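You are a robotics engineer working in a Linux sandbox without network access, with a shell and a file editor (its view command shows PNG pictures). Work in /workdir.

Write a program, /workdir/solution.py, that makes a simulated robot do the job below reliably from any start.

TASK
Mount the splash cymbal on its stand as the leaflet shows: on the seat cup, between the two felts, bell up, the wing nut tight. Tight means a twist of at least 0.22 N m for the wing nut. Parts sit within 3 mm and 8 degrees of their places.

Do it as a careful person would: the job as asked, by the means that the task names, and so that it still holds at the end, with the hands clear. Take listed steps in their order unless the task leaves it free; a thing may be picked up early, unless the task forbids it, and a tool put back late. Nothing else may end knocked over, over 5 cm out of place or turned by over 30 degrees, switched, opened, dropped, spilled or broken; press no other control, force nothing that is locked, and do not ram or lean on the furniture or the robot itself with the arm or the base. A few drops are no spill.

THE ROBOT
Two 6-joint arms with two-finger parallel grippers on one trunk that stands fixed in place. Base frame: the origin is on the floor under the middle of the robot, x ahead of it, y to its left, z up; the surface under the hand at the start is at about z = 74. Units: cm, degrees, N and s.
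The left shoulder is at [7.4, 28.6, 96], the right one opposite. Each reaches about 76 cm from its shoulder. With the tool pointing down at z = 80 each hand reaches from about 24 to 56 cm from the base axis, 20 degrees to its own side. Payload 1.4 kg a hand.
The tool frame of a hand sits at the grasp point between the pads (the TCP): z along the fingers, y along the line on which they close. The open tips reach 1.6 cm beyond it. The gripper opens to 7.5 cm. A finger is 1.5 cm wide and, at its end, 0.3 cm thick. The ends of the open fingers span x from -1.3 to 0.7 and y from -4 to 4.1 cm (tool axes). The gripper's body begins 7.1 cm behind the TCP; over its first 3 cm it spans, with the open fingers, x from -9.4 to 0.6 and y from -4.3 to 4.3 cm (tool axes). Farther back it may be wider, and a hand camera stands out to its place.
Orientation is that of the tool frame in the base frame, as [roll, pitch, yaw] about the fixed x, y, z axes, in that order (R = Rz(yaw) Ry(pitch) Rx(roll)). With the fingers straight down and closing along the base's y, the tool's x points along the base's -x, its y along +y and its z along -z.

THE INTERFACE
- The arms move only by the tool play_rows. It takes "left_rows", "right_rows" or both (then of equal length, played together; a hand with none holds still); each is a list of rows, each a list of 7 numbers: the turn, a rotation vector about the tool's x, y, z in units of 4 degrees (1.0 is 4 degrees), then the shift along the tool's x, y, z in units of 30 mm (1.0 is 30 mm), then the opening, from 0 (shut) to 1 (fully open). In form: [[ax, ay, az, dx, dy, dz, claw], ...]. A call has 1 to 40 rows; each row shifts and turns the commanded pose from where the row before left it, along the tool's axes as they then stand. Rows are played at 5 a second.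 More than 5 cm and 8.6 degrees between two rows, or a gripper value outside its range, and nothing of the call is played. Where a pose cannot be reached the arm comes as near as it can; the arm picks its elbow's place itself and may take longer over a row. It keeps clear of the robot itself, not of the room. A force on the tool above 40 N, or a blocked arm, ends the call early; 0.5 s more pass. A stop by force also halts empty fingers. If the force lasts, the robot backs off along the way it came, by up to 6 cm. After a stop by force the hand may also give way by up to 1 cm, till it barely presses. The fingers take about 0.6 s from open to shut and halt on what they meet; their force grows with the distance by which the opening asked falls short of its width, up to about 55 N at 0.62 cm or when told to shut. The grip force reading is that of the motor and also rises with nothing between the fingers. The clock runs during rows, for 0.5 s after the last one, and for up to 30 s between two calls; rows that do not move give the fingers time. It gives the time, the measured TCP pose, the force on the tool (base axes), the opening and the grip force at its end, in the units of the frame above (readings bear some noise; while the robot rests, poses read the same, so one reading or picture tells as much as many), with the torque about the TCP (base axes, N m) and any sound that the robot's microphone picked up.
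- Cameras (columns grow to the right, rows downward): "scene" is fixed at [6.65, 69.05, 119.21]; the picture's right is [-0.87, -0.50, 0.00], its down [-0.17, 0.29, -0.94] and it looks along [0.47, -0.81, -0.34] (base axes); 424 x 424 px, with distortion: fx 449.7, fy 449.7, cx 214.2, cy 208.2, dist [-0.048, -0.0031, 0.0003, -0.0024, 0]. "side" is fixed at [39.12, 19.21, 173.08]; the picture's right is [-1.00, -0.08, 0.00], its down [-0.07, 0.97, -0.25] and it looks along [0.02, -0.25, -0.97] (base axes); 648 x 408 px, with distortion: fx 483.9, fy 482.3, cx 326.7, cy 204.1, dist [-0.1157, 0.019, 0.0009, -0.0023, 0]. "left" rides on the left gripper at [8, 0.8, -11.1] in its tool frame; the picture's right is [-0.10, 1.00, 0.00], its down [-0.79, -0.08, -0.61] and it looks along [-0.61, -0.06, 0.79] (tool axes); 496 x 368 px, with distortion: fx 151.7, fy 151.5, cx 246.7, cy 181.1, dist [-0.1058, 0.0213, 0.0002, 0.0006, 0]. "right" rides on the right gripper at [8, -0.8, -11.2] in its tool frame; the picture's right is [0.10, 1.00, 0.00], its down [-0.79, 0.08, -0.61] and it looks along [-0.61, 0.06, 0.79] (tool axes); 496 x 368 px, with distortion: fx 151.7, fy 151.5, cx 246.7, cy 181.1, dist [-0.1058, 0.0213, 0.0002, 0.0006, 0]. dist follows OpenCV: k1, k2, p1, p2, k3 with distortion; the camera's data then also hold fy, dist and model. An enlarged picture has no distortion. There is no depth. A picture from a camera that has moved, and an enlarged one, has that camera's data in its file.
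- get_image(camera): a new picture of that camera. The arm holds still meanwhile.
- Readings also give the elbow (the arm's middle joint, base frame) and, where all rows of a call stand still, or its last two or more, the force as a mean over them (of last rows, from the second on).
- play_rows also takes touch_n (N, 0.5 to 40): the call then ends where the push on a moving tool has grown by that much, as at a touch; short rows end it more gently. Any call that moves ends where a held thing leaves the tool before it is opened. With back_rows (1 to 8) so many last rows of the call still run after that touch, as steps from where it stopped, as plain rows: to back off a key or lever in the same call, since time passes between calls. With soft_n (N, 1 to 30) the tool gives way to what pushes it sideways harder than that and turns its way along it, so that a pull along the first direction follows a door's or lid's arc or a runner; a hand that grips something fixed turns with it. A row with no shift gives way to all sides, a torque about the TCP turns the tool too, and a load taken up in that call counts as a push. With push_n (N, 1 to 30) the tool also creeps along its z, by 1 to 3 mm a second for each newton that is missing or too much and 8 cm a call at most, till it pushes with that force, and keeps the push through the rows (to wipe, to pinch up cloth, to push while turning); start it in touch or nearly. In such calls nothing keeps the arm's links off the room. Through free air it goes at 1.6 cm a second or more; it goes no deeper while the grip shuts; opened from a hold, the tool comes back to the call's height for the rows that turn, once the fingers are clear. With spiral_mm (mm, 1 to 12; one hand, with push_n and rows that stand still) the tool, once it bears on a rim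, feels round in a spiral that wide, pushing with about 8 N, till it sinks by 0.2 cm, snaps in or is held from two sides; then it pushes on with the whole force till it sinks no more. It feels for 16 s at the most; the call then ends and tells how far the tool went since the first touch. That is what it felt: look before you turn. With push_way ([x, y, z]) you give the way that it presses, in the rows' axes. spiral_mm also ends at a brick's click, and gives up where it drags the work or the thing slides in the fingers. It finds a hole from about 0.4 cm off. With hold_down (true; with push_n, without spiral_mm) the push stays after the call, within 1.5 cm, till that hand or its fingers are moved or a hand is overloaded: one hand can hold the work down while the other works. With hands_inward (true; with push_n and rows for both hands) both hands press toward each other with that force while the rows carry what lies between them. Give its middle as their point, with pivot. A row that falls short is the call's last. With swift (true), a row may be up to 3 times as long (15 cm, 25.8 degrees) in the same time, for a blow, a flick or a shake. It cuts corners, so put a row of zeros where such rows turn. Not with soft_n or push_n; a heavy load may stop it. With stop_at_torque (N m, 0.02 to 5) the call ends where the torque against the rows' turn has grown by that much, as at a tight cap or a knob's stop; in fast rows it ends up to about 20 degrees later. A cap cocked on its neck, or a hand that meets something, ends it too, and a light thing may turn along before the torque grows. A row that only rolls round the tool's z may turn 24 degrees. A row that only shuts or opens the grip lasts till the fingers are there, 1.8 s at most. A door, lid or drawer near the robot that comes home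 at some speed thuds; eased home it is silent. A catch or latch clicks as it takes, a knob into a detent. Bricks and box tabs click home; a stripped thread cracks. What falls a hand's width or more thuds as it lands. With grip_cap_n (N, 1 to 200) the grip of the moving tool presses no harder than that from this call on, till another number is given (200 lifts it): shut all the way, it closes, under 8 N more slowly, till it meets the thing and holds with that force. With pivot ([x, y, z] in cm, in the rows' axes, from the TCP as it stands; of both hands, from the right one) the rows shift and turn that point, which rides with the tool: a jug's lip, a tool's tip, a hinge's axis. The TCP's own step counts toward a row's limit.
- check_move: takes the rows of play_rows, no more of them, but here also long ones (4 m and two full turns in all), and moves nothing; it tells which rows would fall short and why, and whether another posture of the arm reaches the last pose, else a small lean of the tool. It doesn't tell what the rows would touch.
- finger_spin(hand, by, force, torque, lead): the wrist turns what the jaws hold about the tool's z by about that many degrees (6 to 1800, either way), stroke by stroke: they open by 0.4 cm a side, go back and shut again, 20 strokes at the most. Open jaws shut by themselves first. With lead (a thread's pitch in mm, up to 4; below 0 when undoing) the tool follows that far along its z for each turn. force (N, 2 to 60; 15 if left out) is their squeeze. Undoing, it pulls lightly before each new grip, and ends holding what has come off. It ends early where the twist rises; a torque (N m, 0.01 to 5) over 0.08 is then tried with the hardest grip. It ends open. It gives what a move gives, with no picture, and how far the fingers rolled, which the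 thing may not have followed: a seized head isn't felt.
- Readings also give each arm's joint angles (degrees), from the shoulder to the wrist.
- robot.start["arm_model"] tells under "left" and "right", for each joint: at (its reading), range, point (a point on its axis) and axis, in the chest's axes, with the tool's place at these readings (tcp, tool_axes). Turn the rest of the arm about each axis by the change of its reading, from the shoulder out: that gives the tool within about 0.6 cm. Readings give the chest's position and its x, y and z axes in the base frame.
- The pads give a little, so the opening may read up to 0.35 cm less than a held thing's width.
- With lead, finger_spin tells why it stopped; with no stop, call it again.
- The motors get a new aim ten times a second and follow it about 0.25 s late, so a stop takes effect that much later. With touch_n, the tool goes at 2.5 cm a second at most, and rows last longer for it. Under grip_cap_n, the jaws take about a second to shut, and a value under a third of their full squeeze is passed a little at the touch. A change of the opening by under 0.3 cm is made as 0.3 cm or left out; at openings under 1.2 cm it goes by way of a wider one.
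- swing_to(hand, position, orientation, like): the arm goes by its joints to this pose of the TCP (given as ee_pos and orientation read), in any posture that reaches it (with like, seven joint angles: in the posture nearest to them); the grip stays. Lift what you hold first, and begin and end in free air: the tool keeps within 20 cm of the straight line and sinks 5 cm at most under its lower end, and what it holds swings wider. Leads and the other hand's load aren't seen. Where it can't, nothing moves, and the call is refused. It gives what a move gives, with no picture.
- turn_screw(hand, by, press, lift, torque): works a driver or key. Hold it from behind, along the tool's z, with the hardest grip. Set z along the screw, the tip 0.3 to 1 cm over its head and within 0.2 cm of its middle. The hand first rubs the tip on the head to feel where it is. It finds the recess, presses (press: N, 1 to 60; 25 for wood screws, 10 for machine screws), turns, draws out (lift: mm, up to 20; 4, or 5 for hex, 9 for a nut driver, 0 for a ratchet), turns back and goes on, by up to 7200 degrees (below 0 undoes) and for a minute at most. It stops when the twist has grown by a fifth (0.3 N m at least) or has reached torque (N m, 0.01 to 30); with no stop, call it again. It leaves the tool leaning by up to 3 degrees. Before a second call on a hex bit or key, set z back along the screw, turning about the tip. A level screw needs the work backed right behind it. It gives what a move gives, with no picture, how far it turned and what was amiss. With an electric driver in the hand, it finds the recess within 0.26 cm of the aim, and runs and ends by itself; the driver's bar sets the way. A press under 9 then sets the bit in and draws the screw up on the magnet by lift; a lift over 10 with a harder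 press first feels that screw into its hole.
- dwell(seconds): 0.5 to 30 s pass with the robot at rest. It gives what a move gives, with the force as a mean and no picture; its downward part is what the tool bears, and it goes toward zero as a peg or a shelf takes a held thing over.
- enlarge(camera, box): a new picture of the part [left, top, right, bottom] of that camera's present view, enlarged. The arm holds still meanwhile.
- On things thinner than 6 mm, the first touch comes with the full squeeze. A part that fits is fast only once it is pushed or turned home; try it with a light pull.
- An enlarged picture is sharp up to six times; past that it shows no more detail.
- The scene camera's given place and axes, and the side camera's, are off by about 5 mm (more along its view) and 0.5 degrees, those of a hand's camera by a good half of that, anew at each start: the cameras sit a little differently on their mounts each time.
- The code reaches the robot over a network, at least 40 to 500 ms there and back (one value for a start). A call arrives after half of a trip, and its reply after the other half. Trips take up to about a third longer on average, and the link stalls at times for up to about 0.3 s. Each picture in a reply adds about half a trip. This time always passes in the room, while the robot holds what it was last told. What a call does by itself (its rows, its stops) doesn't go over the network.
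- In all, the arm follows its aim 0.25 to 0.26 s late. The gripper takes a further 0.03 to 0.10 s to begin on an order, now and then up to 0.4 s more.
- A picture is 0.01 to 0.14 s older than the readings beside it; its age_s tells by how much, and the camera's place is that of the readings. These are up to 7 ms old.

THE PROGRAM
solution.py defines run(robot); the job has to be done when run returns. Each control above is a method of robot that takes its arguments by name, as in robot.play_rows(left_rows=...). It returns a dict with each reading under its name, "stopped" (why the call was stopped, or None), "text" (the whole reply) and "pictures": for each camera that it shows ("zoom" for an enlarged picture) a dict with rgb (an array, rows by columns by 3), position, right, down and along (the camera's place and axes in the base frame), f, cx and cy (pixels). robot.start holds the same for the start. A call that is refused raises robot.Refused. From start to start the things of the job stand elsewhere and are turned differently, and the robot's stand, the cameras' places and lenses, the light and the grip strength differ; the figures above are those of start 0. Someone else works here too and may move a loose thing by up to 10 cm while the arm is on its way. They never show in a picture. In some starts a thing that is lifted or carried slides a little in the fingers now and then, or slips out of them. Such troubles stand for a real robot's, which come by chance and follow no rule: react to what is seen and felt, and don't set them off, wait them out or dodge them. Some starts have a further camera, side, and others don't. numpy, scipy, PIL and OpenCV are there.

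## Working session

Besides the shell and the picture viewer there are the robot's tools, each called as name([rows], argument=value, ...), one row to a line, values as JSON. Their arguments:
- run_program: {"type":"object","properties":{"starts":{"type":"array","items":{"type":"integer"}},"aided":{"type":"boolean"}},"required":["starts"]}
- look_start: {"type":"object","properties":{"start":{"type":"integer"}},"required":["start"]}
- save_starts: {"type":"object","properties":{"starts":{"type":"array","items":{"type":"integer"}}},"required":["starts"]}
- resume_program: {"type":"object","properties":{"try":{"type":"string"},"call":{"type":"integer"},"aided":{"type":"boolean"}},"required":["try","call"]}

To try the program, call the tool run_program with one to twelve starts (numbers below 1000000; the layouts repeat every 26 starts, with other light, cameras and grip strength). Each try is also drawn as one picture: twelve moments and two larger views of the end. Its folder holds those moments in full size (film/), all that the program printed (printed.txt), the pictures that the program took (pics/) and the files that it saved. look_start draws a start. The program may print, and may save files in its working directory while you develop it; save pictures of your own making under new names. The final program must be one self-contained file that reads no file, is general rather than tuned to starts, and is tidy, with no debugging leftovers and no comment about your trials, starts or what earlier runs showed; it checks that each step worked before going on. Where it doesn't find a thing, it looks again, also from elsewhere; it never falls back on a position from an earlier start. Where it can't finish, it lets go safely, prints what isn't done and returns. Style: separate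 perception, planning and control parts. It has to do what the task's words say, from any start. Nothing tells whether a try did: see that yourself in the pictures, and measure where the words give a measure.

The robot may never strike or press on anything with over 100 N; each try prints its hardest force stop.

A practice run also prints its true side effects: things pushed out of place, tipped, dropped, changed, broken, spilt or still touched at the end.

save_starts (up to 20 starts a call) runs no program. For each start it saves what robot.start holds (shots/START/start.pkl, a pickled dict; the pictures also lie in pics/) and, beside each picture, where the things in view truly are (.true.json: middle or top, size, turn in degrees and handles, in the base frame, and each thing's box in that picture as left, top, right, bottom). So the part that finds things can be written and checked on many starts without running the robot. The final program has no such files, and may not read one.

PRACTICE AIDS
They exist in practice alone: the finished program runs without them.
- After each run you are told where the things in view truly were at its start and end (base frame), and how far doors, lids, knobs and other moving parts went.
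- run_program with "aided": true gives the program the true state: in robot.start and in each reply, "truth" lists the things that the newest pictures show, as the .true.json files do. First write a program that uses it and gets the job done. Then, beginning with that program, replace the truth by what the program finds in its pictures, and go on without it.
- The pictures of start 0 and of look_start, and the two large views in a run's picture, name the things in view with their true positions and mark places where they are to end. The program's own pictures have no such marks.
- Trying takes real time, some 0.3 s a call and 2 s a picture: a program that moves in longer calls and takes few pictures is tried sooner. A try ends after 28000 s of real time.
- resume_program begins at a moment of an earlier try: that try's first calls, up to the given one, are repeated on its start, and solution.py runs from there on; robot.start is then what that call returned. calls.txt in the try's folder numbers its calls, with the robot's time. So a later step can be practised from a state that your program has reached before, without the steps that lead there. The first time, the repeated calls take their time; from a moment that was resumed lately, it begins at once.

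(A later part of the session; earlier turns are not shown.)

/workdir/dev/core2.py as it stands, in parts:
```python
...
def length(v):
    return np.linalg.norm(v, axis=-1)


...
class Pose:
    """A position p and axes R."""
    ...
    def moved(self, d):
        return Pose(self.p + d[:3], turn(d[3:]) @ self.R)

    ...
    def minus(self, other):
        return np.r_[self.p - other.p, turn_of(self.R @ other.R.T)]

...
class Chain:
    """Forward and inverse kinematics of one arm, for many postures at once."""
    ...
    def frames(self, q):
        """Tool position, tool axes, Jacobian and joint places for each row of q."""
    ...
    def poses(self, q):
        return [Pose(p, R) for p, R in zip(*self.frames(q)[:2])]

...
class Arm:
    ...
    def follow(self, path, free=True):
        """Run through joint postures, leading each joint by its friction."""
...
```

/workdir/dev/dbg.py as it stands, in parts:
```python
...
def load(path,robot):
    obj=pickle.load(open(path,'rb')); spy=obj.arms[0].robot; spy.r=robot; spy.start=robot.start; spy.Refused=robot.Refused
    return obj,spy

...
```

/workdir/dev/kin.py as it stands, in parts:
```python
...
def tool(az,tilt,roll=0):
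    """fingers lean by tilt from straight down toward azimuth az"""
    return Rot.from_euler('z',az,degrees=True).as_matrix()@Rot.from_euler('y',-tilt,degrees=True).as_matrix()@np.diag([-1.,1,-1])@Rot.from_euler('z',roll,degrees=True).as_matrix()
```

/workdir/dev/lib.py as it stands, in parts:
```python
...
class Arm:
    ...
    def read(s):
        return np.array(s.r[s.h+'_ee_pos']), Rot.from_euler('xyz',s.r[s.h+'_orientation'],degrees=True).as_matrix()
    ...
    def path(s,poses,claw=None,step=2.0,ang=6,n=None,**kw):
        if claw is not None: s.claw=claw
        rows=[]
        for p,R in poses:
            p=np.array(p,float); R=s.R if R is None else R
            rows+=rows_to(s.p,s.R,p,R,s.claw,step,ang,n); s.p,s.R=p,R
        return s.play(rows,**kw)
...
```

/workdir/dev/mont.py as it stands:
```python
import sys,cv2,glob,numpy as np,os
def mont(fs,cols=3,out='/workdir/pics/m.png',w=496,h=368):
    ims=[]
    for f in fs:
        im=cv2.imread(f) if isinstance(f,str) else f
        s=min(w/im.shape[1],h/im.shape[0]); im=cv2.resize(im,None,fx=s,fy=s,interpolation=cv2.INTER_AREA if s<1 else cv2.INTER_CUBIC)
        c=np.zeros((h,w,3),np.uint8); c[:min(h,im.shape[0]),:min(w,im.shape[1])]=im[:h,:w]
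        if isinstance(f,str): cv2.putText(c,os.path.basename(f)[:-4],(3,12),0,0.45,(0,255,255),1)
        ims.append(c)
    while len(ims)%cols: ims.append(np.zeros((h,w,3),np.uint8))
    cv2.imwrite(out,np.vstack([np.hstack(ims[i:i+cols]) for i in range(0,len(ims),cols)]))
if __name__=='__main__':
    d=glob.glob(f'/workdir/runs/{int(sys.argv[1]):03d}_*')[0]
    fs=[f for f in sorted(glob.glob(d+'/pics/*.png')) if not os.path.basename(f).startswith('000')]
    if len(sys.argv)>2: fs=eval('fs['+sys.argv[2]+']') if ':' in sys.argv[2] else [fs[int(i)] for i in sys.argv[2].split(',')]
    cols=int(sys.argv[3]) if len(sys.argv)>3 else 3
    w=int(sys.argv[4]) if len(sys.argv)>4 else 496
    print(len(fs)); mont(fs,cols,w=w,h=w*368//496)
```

View /workdir/pics/m.png

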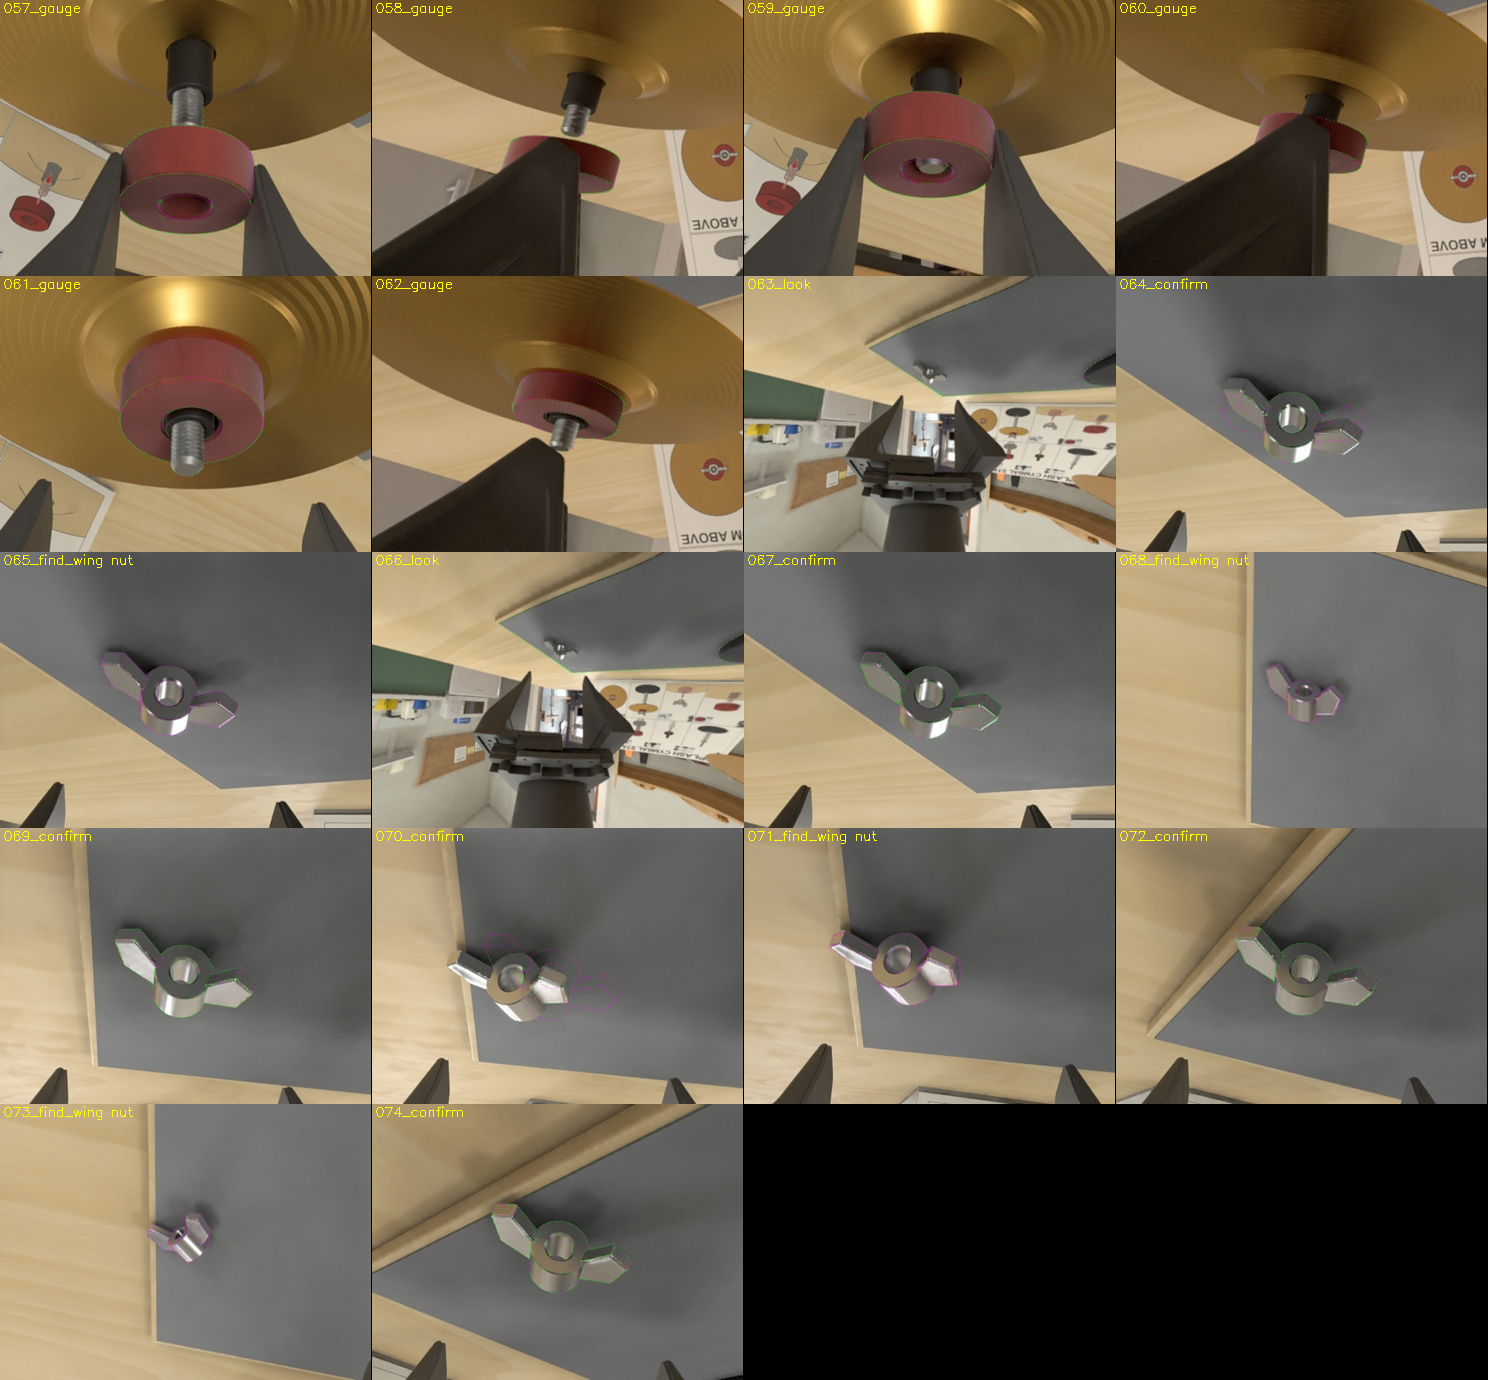

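```bash
cd /workdir; cat dev/t_plan.py; cat dev/t_right.py; python3 - <<'E'
import pickle,glob,numpy as np,sys
sys.path.insert(0,'dev')
from core2 import *
np.set_printoptions(precision=1,suppress=True,linewidth=200,floatmode='fixed',sign=' ')
st=pickle.load(open('shots/8/start.pkl','rb'))
c=Chain(st,'right'); print(np.degrees(c.low),np.degrees(c.high),np.degrees(c.home)); print(c.points,c.tool.p)
for q3 in (0,5,10,15,20,30,40,50):
    q=c.home.copy(); q[2]=np.radians(q3); P=c.frames(q)[3][0]; print(q3,length(P[3]-P[1]),length(P[2]-P[1]),length(P[3]-P[2]))
FL=pickle.load(open('runs/021_start8/follow.pkl','rb'))
for f in FL:
    if 228<f['n']<244: 
        P=c.frames(f['q'])[3][0]; print(f['n'],f['side'],np.degrees(f['q0']),np.degrees(f['q']),len(f['path']),P[2],P[3],P[4],c.poses(f['q'])[0].p)
E
sed -n 234,242p runs/021_start8/calls.txt; ls runs/021_start8/film
```

```text
import sys,json,glob,pickle,time; sys.path.insert(0,'/workdir/dev')
from core2 import *
np.set_printoptions(precision=1,suppress=True,linewidth=170)
class Rb: pass
def setq(a,q):
    a.q=q; a.bias.advance(q); a.place_hand(a.bias.true_poses(q)[0])
def setw(a,w): a.reply=dict(a.reply); a.reply[a.side+'_width']=w; a.hand.solids=hand_solids(w)
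def make(k):
    r=Rb(); r.start=pickle.load(open(f'/workdir/shots/{k}/start.pkl','rb')); job=Job(r); sc=job.scene
    T={}
    for f in glob.glob(f'/workdir/shots/{k}/pics/*.true.json'):
        d=json.load(open(f)); d=d['things'] if isinstance(d,dict) else d
        for t in d:
            if not any(np.allclose(t['centre'],u['centre'],atol=.3) for u in T.setdefault(t['name'],[])): T[t['name']].append(t)
    S=np.array([*T['cymbal stand'][0]['centre'][:2],BOARD_Z]); sc.board.pose=Pose(S); sc.stand.pose=Pose(S); sc.stand.known=True
    fe=sorted(T['cymbal felt'],key=lambda t:length(np.array(t['centre'][:2])-S[:2]))
    for p,t in zip(sc.parts,[T['seat cup'][0],fe[0],T['splash cymbal'][0],fe[1],T['wing nut'][0]]):
        p.pose=Pose([*t['centre'][:2],BOARD_Z+(PEG_HEIGHT if p.kind is CYMBAL else 0)],yawed(t['yaw'])); p.known=True; p.origin=p.pose.p
    sc.fixtures=[Thing(PEG,Pose(sc.parts[2].pose.p-PEG_HEIGHT*UP))]
    for a in job.arms: setq(a,a.joints_for([Pose([30,18*a.sign,99],leaning(-10*a.sign,18))])[0][0])
    return job
def go(job,a,P):
    t=time.time(); r=job.planner.route(a,P); c=job.planner.crowding(a,np.array([a.q,*r])) if r else 0
    if r: setq(a,r[-1])
    return f'[{len(r)} c{c:.1f} {time.time()-t:.1f}s]'
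def al(P): return f'az {bearing(P.R[:,2]):.0f} lean {np.degrees(np.arccos(-P.R[2,2])):.0f}'
if __name__=='__main__':
  for k in map(int,sys.argv[1:]):
    job=make(k); sc=job.scene; pl=job.planner; print('start',k,sc.stand.pose.p,[pl.margins(a,[pl.post(a),pl.rest(a)]) for a in job.arms],len(list(pl.viewpoints(sc.stand))))
    for p in sc.parts:
      try:
        t=time.time(); a,P=pl.grasp(p); t=time.time()-t; o=job.other(a); s=go(job,o,pl.post(o)); setw(a,p.kind.opening); s+=go(job,a,way_in(p.kind,P)[0])
        m=pl.margins(a,[P])[0]; room=pl.room(a,hand_solids(p.kind.opening)+[HAND_CAMERA],way_in(p.kind,P),p).min()
        setq(a,a.joints_for([P])[0][0]); a.load=p; p.pose=p.gripped(a.pose); setw(a,sum(p.kind.widths)/2); setq(a,a.joints_for([P.shifted(5*UP)])[0][0])
        H,half=pl.threading(a,p.kind,a.pose,p.pose); H=H.turned(yawed(half*(p.kind is NUT)),sc.stand.pose.p); s+=go(job,a,H)
        print(f'   {p.kind.name:9s}',a.side,al(P),f'm {m:.0f} room {room:.1f} {t:.1f}s ->',al(H),half,s)
        setq(a,a.joints_for([job.holding(a,-p.kind.depth)])[0][0]); a.unload(); p.pose=Pose(sc.on_rod(p.seat),p.pose.R); p.mounted=True; setw(a,p.kind.opening); setq(a,a.joints_for([way_in(p.kind,a.pose)[0]])[0][0])
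      except Setback as e: print('   FAIL',p.kind.name,e); a.load=None
    p.pose=Pose(sc.on_rod(16.6)); a,*r=pl.strokes(p); print('   strokes',a.side,r,go(job,job.other(a),pl.rest(job.other(a))),go(job,a,astride(p,r[1]+45,r[0]).shifted(2.5*UP)))
import sys; sys.path.insert(0,'/workdir/dev')
from t_plan import *
for k,i in eval(sys.argv[1]):
    job=make(k); sc=job.scene; pl=job.planner; n=sc.parts[i]; spot=n.pose.p; print('start',k,n.kind.name,spot)
    G=list(resting_poses(n,spot,BOARD_Z))[int(sys.argv[2]) if len(sys.argv)>2 else 1]
    out=[]
    for P in G:
        n.pose=P; t=time.time()
        try:
            a,H=pl.righting(n); D,=cheapest(pl.setting_down(a,n,H,n.pose),''); res=(D@H.inv()@n.pose).tilt()
            sg=lambda P:np.degrees(np.arctan2(-P.R[2,0],-P.R[2,2]))
            out.append(f'{bearing(P.R[:,2]):.0f}:{a.side[0]}{sg(H):.0f}>{sg(D):.0f} r{res:.0f} m{pl.margins(a,[H,D]).min():.0f}')
        except Setback: out.append(f'{bearing(P.R[:,2]):.0f}:FAIL')
    print('   ',' | '.join(out),f'{time.time()-t:.1f}s')
[-148.0  -88.0    2.0  -88.0    2.0 -118.0] [ 173.0  118.0  175.0   88.0  178.0  118.0] [ 17.0  14.6  88.8  76.3  89.8  17.0]
[[  6.0 -30.0  91.9]
 [  7.9 -29.4  96.0]
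 [ 14.3 -27.5 121.5]
 [ 38.4 -20.1 121.7]
 [ 42.2 -18.9 114.3]
 [ 38.4 -20.1 110.8]] [ 34.1 -20.0  97.7]
0 51.258330303367785 26.398647726037858 25.23105676468887
5 51.479129035648725 26.398647726037858 25.2310567646889
10 51.60198505134778 26.398647726037858 25.231056764688876
15 51.62666412510951 26.398647726037858 25.231056764688894
20 51.5531192066228 26.398647726037858 25.231056764688876
30 51.1121052447358 26.398647726037858 25.231056764688873
40 50.282304856349896 26.398647726037858 25.23105676468887
50 49.07004382643954 26.398647726037858 25.231056764688862
229 right [  29.1   17.1  135.5    0.5  129.6   56.2] [  28.4   17.0  135.8    0.0  129.5   55.4] 2 [ 14.5 -25.4 121.2] [ 29.1 -17.5 102.2] [ 35.1 -14.2  97.4] [ 39.9 -20.5  81.0]
232 right [  28.4   17.0  135.8    0.0  129.5   55.4] [ 28.2  22.5 137.2  -6.5 129.3  54.9] 4 [ 16.7 -24.3 120.4] [ 29.1 -17.6  99.5] [ 35.2 -14.3  94.7] [ 39.8 -20.7  78.2]
233 right [ 28.2  22.5 137.2  -6.5 129.3  54.9] [ 28.5  22.8 137.5  -7.7 129.3  55.1] 2 [ 16.7 -24.2 120.3] [ 29.0 -17.5  99.3] [ 35.0 -14.2  94.5] [ 39.8 -20.5  78.1]
234 right [ 28.5  22.8 137.5  -7.7 129.3  55.1] [ 28.4  22.4 137.2  -6.5 129.2  55.6] 2 [ 16.6 -24.3 120.4] [ 29.1 -17.5  99.6] [ 35.1 -14.3  94.7] [ 39.8 -20.5  78.3]
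235 right [ 28.4  22.4 137.2  -6.5 129.2  55.6] [ 28.4  25.0 137.9 -10.5 129.0  55.4] 3 [ 17.6 -23.7 119.9] [ 28.9 -17.6  98.2] [ 35.0 -14.3  93.5] [ 39.8 -20.4  77.0]
237 right [ 28.3  25.0 138.3 -11.1 128.8  55.1] [  28.5   14.6  135.9    1.3  128.9   55.1] 7 [ 13.6 -25.9 121.5] [ 28.8 -17.6 103.2] [ 34.9 -14.3  98.5] [ 39.9 -20.3  82.0]
239 right [ 37.1  41.2 107.1  40.6 134.2 -71.2] [ 37.0  27.9 100.0  61.1 134.2 -71.3] 8 [ 17.5 -21.4 119.3] [ 35.8  -7.5 109.0] [ 38.0  -5.9 101.1] [ 41.5 -21.5  93.0]
240 right [ 37.0  27.9 100.0  61.1 134.2 -71.3] [ 31.8  -7.3 108.4  62.2  96.6  23.9] 30 [  4.8 -30.7 122.2] [ 26.3 -17.4 123.4] [ 31.3 -14.3 117.4] [ 29.0 -15.9  99.1]
243 left [  13.4    9.0  101.8   41.3   89.0    1.5] [  13.2    8.9  101.8   42.3   89.0    0.5] 2 [ 11.9 -28.6 122.1] [ 36.3 -22.9 119.0] [ 43.0 -21.4 114.2] [ 43.0 -21.0  95.6]
234 250.7 s play_rows
235 252.1 s play_rows
236 254.2 s play_rows
237 256.4 s play_rows
238 267.6 s play_rows
239 270.6 s play_rows
240 277.5 s play_rows
241 277.8 s get_image
242 278.1 s enlarge
00_0s.png
01_25s.png
02_44s.png
03_68s.png
04_86s.png
05_109s.png
06_130s.png
07_170s.png
08_202s.png
09_252s.png
10_298s.png
11_353s.png
```

```bash
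cd /workdir; python3 - <<'E'
import pickle,glob,numpy as np,sys
sys.path.insert(0,'dev')
from core2 import *
np.set_printoptions(precision=3,suppress=True,linewidth=200,floatmode='fixed',sign=' ')
st=pickle.load(open('shots/1/start.pkl','rb'))
c=Chain(st,'right')
log=pickle.load(open('runs/023_start1/log.pkl','rb'))
L=np.array([r for m,d,r in log])
p=c.frames(np.radians(L[:,12:18]))[0]
print((p-L[:,21:24]).mean(0),(p-L[:,21:24]).std(0),(L[:,6:12]-L[:,12:18]).mean(0),(L[:,6:12]-L[:,12:18]).std(0))
d=pickle.load(open('runs/006_start3/log.pkl','rb')); print(type(d),len(d)); 
x=d[0] if isinstance(d,(list,tuple)) else d
print(type(x), list(x.keys()) if hasattr(x,'keys') else [type(y) for y in x][:8])
E
```

```text
[ 0.006 -0.025 -0.007] [ 0.018  0.021  0.030] [ 0.026  0.024 -0.053  0.021  0.001  0.012] [ 0.027  0.055  0.099  0.078  0.055  0.045]
<class 'list'> 28
<class 'dict'> ['tag', 'cam', 'box', 'pic', 'truth', 'r']
```

```bash
cd /workdir; python3 - <<'E'
import pickle,glob,numpy as np,sys
sys.path.insert(0,'dev')
from core2 import *
np.set_printoptions(precision=3,suppress=True,linewidth=200,floatmode='fixed',sign=' ')
for k in range(0,12,2):
    st=pickle.load(open(f'shots/{k}/start.pkl','rb'))
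    d=pickle.load(open(f'runs/006_start{k}/log.pkl','rb'))
    for side in('left','right'):
        c=Chain(st,side); E=[]
        for x in d:
            r=x['r']
            if side+'_ee_pos' not in r: continue
            P=Pose(r[side+'_ee_pos'],Rotation.from_euler('xyz',r[side+'_orientation'],degrees=True).as_matrix())
            e=c.poses(np.radians(r[side+'_joint angles'])[Chain.JOINTS])[0].minus(P); E.append(np.r_[e[:3],np.degrees(e[3:])])
        E=np.array(E); print(k,side,len(E),abs(E).max(0))
E
```

```text
0 left 28 [ 0.041  0.069  0.033  0.061  0.076  0.076]
0 right 28 [ 0.042  0.066  0.048  0.060  0.085  0.067]
2 left 28 [ 0.050  0.023  0.066  0.070  0.129  0.078]
2 right 28 [ 0.043  0.042  0.043  0.061  0.130  0.083]
4 left 28 [ 0.036  0.033  0.032  0.096  0.067  0.066]
4 right 28 [ 0.039  0.057  0.064  0.062  0.094  0.095]
6 left 28 [ 0.044  0.049  0.042  0.053  0.120  0.086]
6 right 28 [ 0.045  0.056  0.039  0.072  0.113  0.096]
8 left 28 [ 0.036  0.037  0.039  0.077  0.076  0.070]
8 right 28 [ 0.038  0.025  0.070  0.126  0.090  0.107]
10 left 28 [ 0.054  0.055  0.036  0.060  0.088  0.064]
10 right 28 [ 0.052  0.059  0.063  0.082  0.073  0.086]
```

```bash
cd /workdir; cat > dev/t_fr.py <<'E'
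import pickle,glob,numpy as np,sys
from scipy.optimize import minimize
np.set_printoptions(precision=3,suppress=True,linewidth=200)
D=np.degrees
S=[[f for f in pickle.load(open(p,'rb')) if f['side']==s and (f['free'] or False)] for p in sys.argv[1:] for s in('left','right')]
def run(th,show=False):
    band=np.exp(th[:6]); qc,qb,q0,r,p0=np.exp(th[6:11]); E=[]
    for seq in S:
        x=np.c_[np.zeros(6),band]; P=np.array([np.diag([b,p0*b])**2 for b in band])
        for f in seq:
            lag=D(f['aim']-f['q']); moved=D(f['q']-f['q0']); want=D(f['path'][-1]-f['q0']); d=f['dir']
            pred=x[:,0]+x[:,1]*d
            use=(abs(d)==1)&(abs(want)>.03)
            e=np.where(use&((abs(moved)>.08)|((lag-pred)*d>0)),lag-pred,0)
            if abs(want).max()<10: E.append(f['J'][:3]@np.radians(e))
            drift=min(np.linalg.norm(moved)/28,1)
            for j,b in enumerate(band):
                P[j]+=np.diag([qc*b,qb*b])**2*(drift+q0); h=np.array([1,d[j]]); s=lag[j]-h@x[j]
                if abs(d[j])==1 and (abs(moved[j])>.08 or s*d[j]>0):
                    g=P[j]@h/(h@P[j]@h+(r*b)**2); x[j]+=g*s; P[j]-=np.outer(g,h@P[j])
        if show: print(x.T)
    E=np.array(E)
    if show: print(len(E),np.sqrt((E**2).mean(0)))
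    return ((E**2).mean(0)*[1,1,.3]).sum()
th=np.log([.25,.7,.6,.45,.35,.3,.3,.08,.01,.1,.3]); run(th,True)
r=minimize(run,th,method='Powell',options=dict(maxfev=500)); print(np.exp(r.x)); run(r.x,True)
E
time python3 dev/t_fr.py runs/021_*/follow.pkl
```

```text
[[ 0.492 -0.093  0.215 -0.302  0.206  0.436]
 [ 0.223  0.491  0.374  0.449  0.471  0.405]]
[[-0.084  0.232 -0.469  0.207  0.029 -0.029]
 [ 0.172  0.551  0.59   0.306  0.496  0.333]]
[[-1.315  0.193 -1.42   0.774  3.037  0.344]
 [ 0.139  0.91   0.474  0.059  0.383  0.312]]
[[ 0.571 -0.014  0.823 -0.592 -0.041  0.825]
 [ 0.13   0.69   0.463  0.084  0.269  0.164]]
[[ 0.385 -2.331 -3.79  -4.293  0.308 -0.202]
 [ 0.256  0.735  0.313  2.034  0.124  0.698]]
[[ 0.209  0.042 -0.094  0.274  0.153  0.47 ]
 [ 0.189  0.543  0.374  0.624  0.437  0.493]]
[[ 0.268 -0.354 -0.239 -0.387  0.068  0.475]
 [ 0.134  0.803  0.335  0.468  0.467  0.216]]
[[-0.071  0.167 -0.126 -0.315  0.042 -0.148]
 [ 0.104  0.571  0.509  0.374  0.283  0.313]]
357 [0.269 0.174 0.232]
[0.136 0.853 0.397 0.33  0.246 0.411 0.064 0.003 0.    0.206 0.   ]
[[ 0.152  0.116  0.004 -0.216 -0.06   0.171]
 [ 0.139  0.845  0.394  0.351  0.254  0.411]]
[[-0.109  0.243 -0.495  0.232  0.007  0.001]
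 [ 0.136  0.825  0.375  0.295  0.282  0.365]]
[[-0.093 -0.072 -0.479  0.504  0.088  0.046]
 [ 0.151  0.864  0.415  0.319  0.25   0.404]]
[[ 0.18   0.06  -0.011 -0.36  -0.059  0.238]
 [ 0.151  0.858  0.414  0.34   0.269  0.391]]
[[ 0.041 -1.95  -2.673 -3.571  0.121 -0.095]
 [ 0.142  0.864  0.385  0.383  0.245  0.409]]
[[ 0.235  0.091 -0.264  0.142  0.107  0.267]
 [ 0.145  0.833  0.404  0.352  0.281  0.414]]
[[ 0.159 -0.238 -0.232 -0.186 -0.017  0.45 ]
 [ 0.138  0.852  0.396  0.337  0.25   0.409]]
[[-0.081 -0.089 -0.061 -0.274 -0.006 -0.122]
 [ 0.138  0.822  0.427  0.357  0.252  0.384]]
357 [0.175 0.125 0.235]
real	0m25.111s
user	0m25.199s
sys	0m0.032s
```

```bash
cd /workdir; python3 - <<'E'
import re
s=open('dev/t_fr.py').read()
s=s.replace("S=[[f for f in pickle.load(open(p,'rb')) if","def cut(F):\n    n=[f['n'] for f in F if f['load']=='wing nut' and not f['free']]\n    return [f for f in F if f['n']<(n[0] if n else 237)]\nS=[[f for f in cut(pickle.load(open(p,'rb'))) if")
open('dev/t_fr.py','w').write(s)
E
python3 dev/t_fr.py runs/021_*/follow.pkl | tail -36
```

```text
[[ 0.085 -0.069  0.15  -0.385 -0.128 -0.052]
 [ 0.169  0.851  0.329  0.557  0.334  0.337]]
[[-0.145  0.002 -0.36   0.107 -0.104 -0.061]
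 [ 0.091  0.806  0.01  -0.026  0.378  0.159]]
[[ 0.225  0.009 -0.51   0.537  0.418 -0.049]
 [ 0.265  0.896  0.606  0.327  0.508  0.389]]
[[ 0.09  -0.796  0.676 -0.671 -0.044  0.001]
 [ 0.182  0.834  0.172  0.333  0.382  0.211]]
[[ 0.129 -0.042  0.102 -0.021  0.012  0.088]
 [ 0.155  0.668  0.578  0.343  0.214  0.294]]
[[ 0.225 -0.088 -0.493 -0.013 -0.029  0.227]
 [ 0.12   0.781  0.397  0.339  0.476  0.419]]
[[ 0.118  0.019 -0.402  0.138  0.158  0.059]
 [ 0.198  0.732  0.33   0.496  0.445  0.265]]
[[-0.21  -0.151  0.013 -0.497  0.008 -0.194]
 [ 0.061  0.667  0.498  0.224  0.373  0.298]]
284 [0.101 0.091 0.229]
[0.134 0.868 0.44  0.338 0.302 0.365 0.681 0.021 0.    0.415 0.058]
[[ 0.106 -0.03   0.205 -0.243 -0.113 -0.061]
 [ 0.145  0.853  0.419  0.408  0.325  0.337]]
[[-0.129 -0.053 -0.349  0.119 -0.075 -0.059]
 [ 0.121  0.797  0.294  0.221  0.339  0.221]]
[[ 0.253 -0.034 -0.452  0.512  0.497 -0.025]
 [ 0.168  0.909  0.489  0.337  0.34   0.335]]
[[ 0.085 -0.668  0.377 -0.445 -0.023  0.044]
 [ 0.156  0.887  0.396  0.371  0.353  0.308]]
[[ 0.126  0.001  0.031 -0.016 -0.034  0.092]
 [ 0.142  0.825  0.451  0.35   0.272  0.314]]
[[ 0.209 -0.021 -0.575  0.043  0.048  0.187]
 [ 0.15   0.784  0.459  0.405  0.403  0.38 ]]
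[[ 0.148  0.066 -0.361  0.154  0.178  0.109]
 [ 0.152  0.841  0.419  0.389  0.337  0.357]]
[[-0.225 -0.238  0.05  -0.432 -0.134 -0.17 ]
 [ 0.107  0.796  0.515  0.413  0.26   0.268]]
284 [0.084 0.08  0.215]
```

```bash
cd /workdir; grep -h "find wing nut" runs/021_start*/printed.txt | cut -c1-120 | awk '{print $5,$6,$7}' | sort | tr '\n' ';'; ls runs/021_start1/ov | grep "find_wing" | tail -2; ls runs/021_start2/ov | grep "find_wing"; ls runs/021_start5/ov | grep "find_wing"; grep -h "find wing nut . True" runs/021_start[25]/printed.txt; python3 - <<'E'
import sys,glob; sys.path.insert(0,'/workdir/dev')
from mont import mont
fs=[sorted(glob.glob(f'/workdir/runs/021_start{k}/ov/*find_wing*'))[i] for k in(1,2,5) for i in(0,-2,-1)]
mont(fs,3,w=400,h=297)
E
```

```text
l False 0.18;l False 0.28;l False 0.36;l True 0.53;r False 0.16;r False 0.26;r False 0.30;r True 0.60;r True 0.67;r True 0.71;r True 0.73;r True 0.75;r True 0.75;r True 0.81;r True 0.81;r True 0.87;115_find_wing nut.jpg
122_find_wing nut.jpg
011_find_wing nut.jpg
008_find_wing nut.jpg
100_find_wing nut.jpg
#16 find wing nut r True 0.87 [ 45.45 -18.59  76.1 ] t1 y115 | truth [45.0, -19.0, 76.1] y-65.0 t0
#12 find wing nut r True 0.75 [ 35.39 -13.97  76.11] t2 y113 | truth [35.0, -14.0, 76.1] y-65.0 t0
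#363 find wing nut l True 0.53 [53.94 18.14 74.89] t91 y-19 | truth [25.1, 24.9, 98.4] y159.0 t1Traceback (most recent call last):
  File "<stdin>", line 3, in <module>
IndexError: list index out of range
```

View /workdir/pics/m.png

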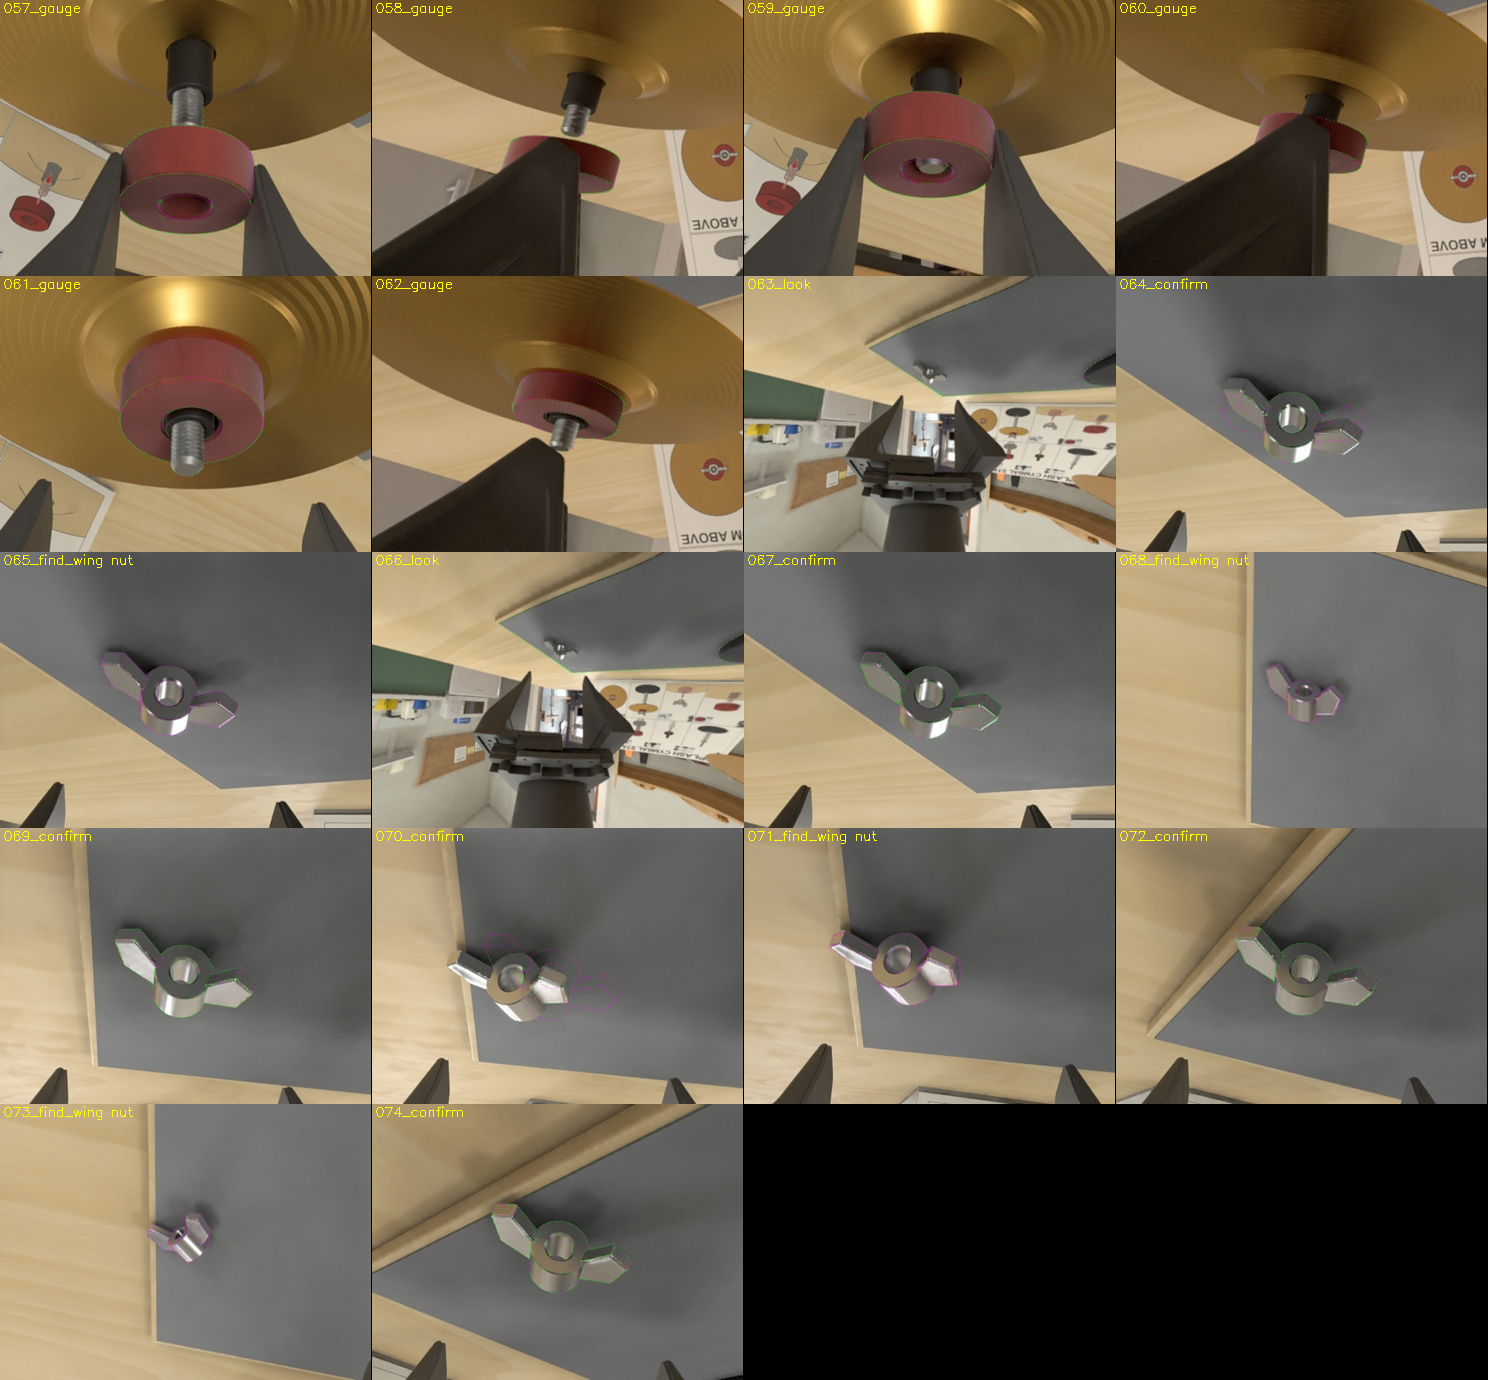

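```bash
cd /workdir; python3 - <<'E'
import sys,glob; sys.path.insert(0,'/workdir/dev')
from mont import mont
mont(['runs/021_start1/ov/122_find_wing nut.jpg','runs/021_start5/ov/100_find_wing nut.jpg'],2,w=400,h=297)
E
```

```text
(no output)
```

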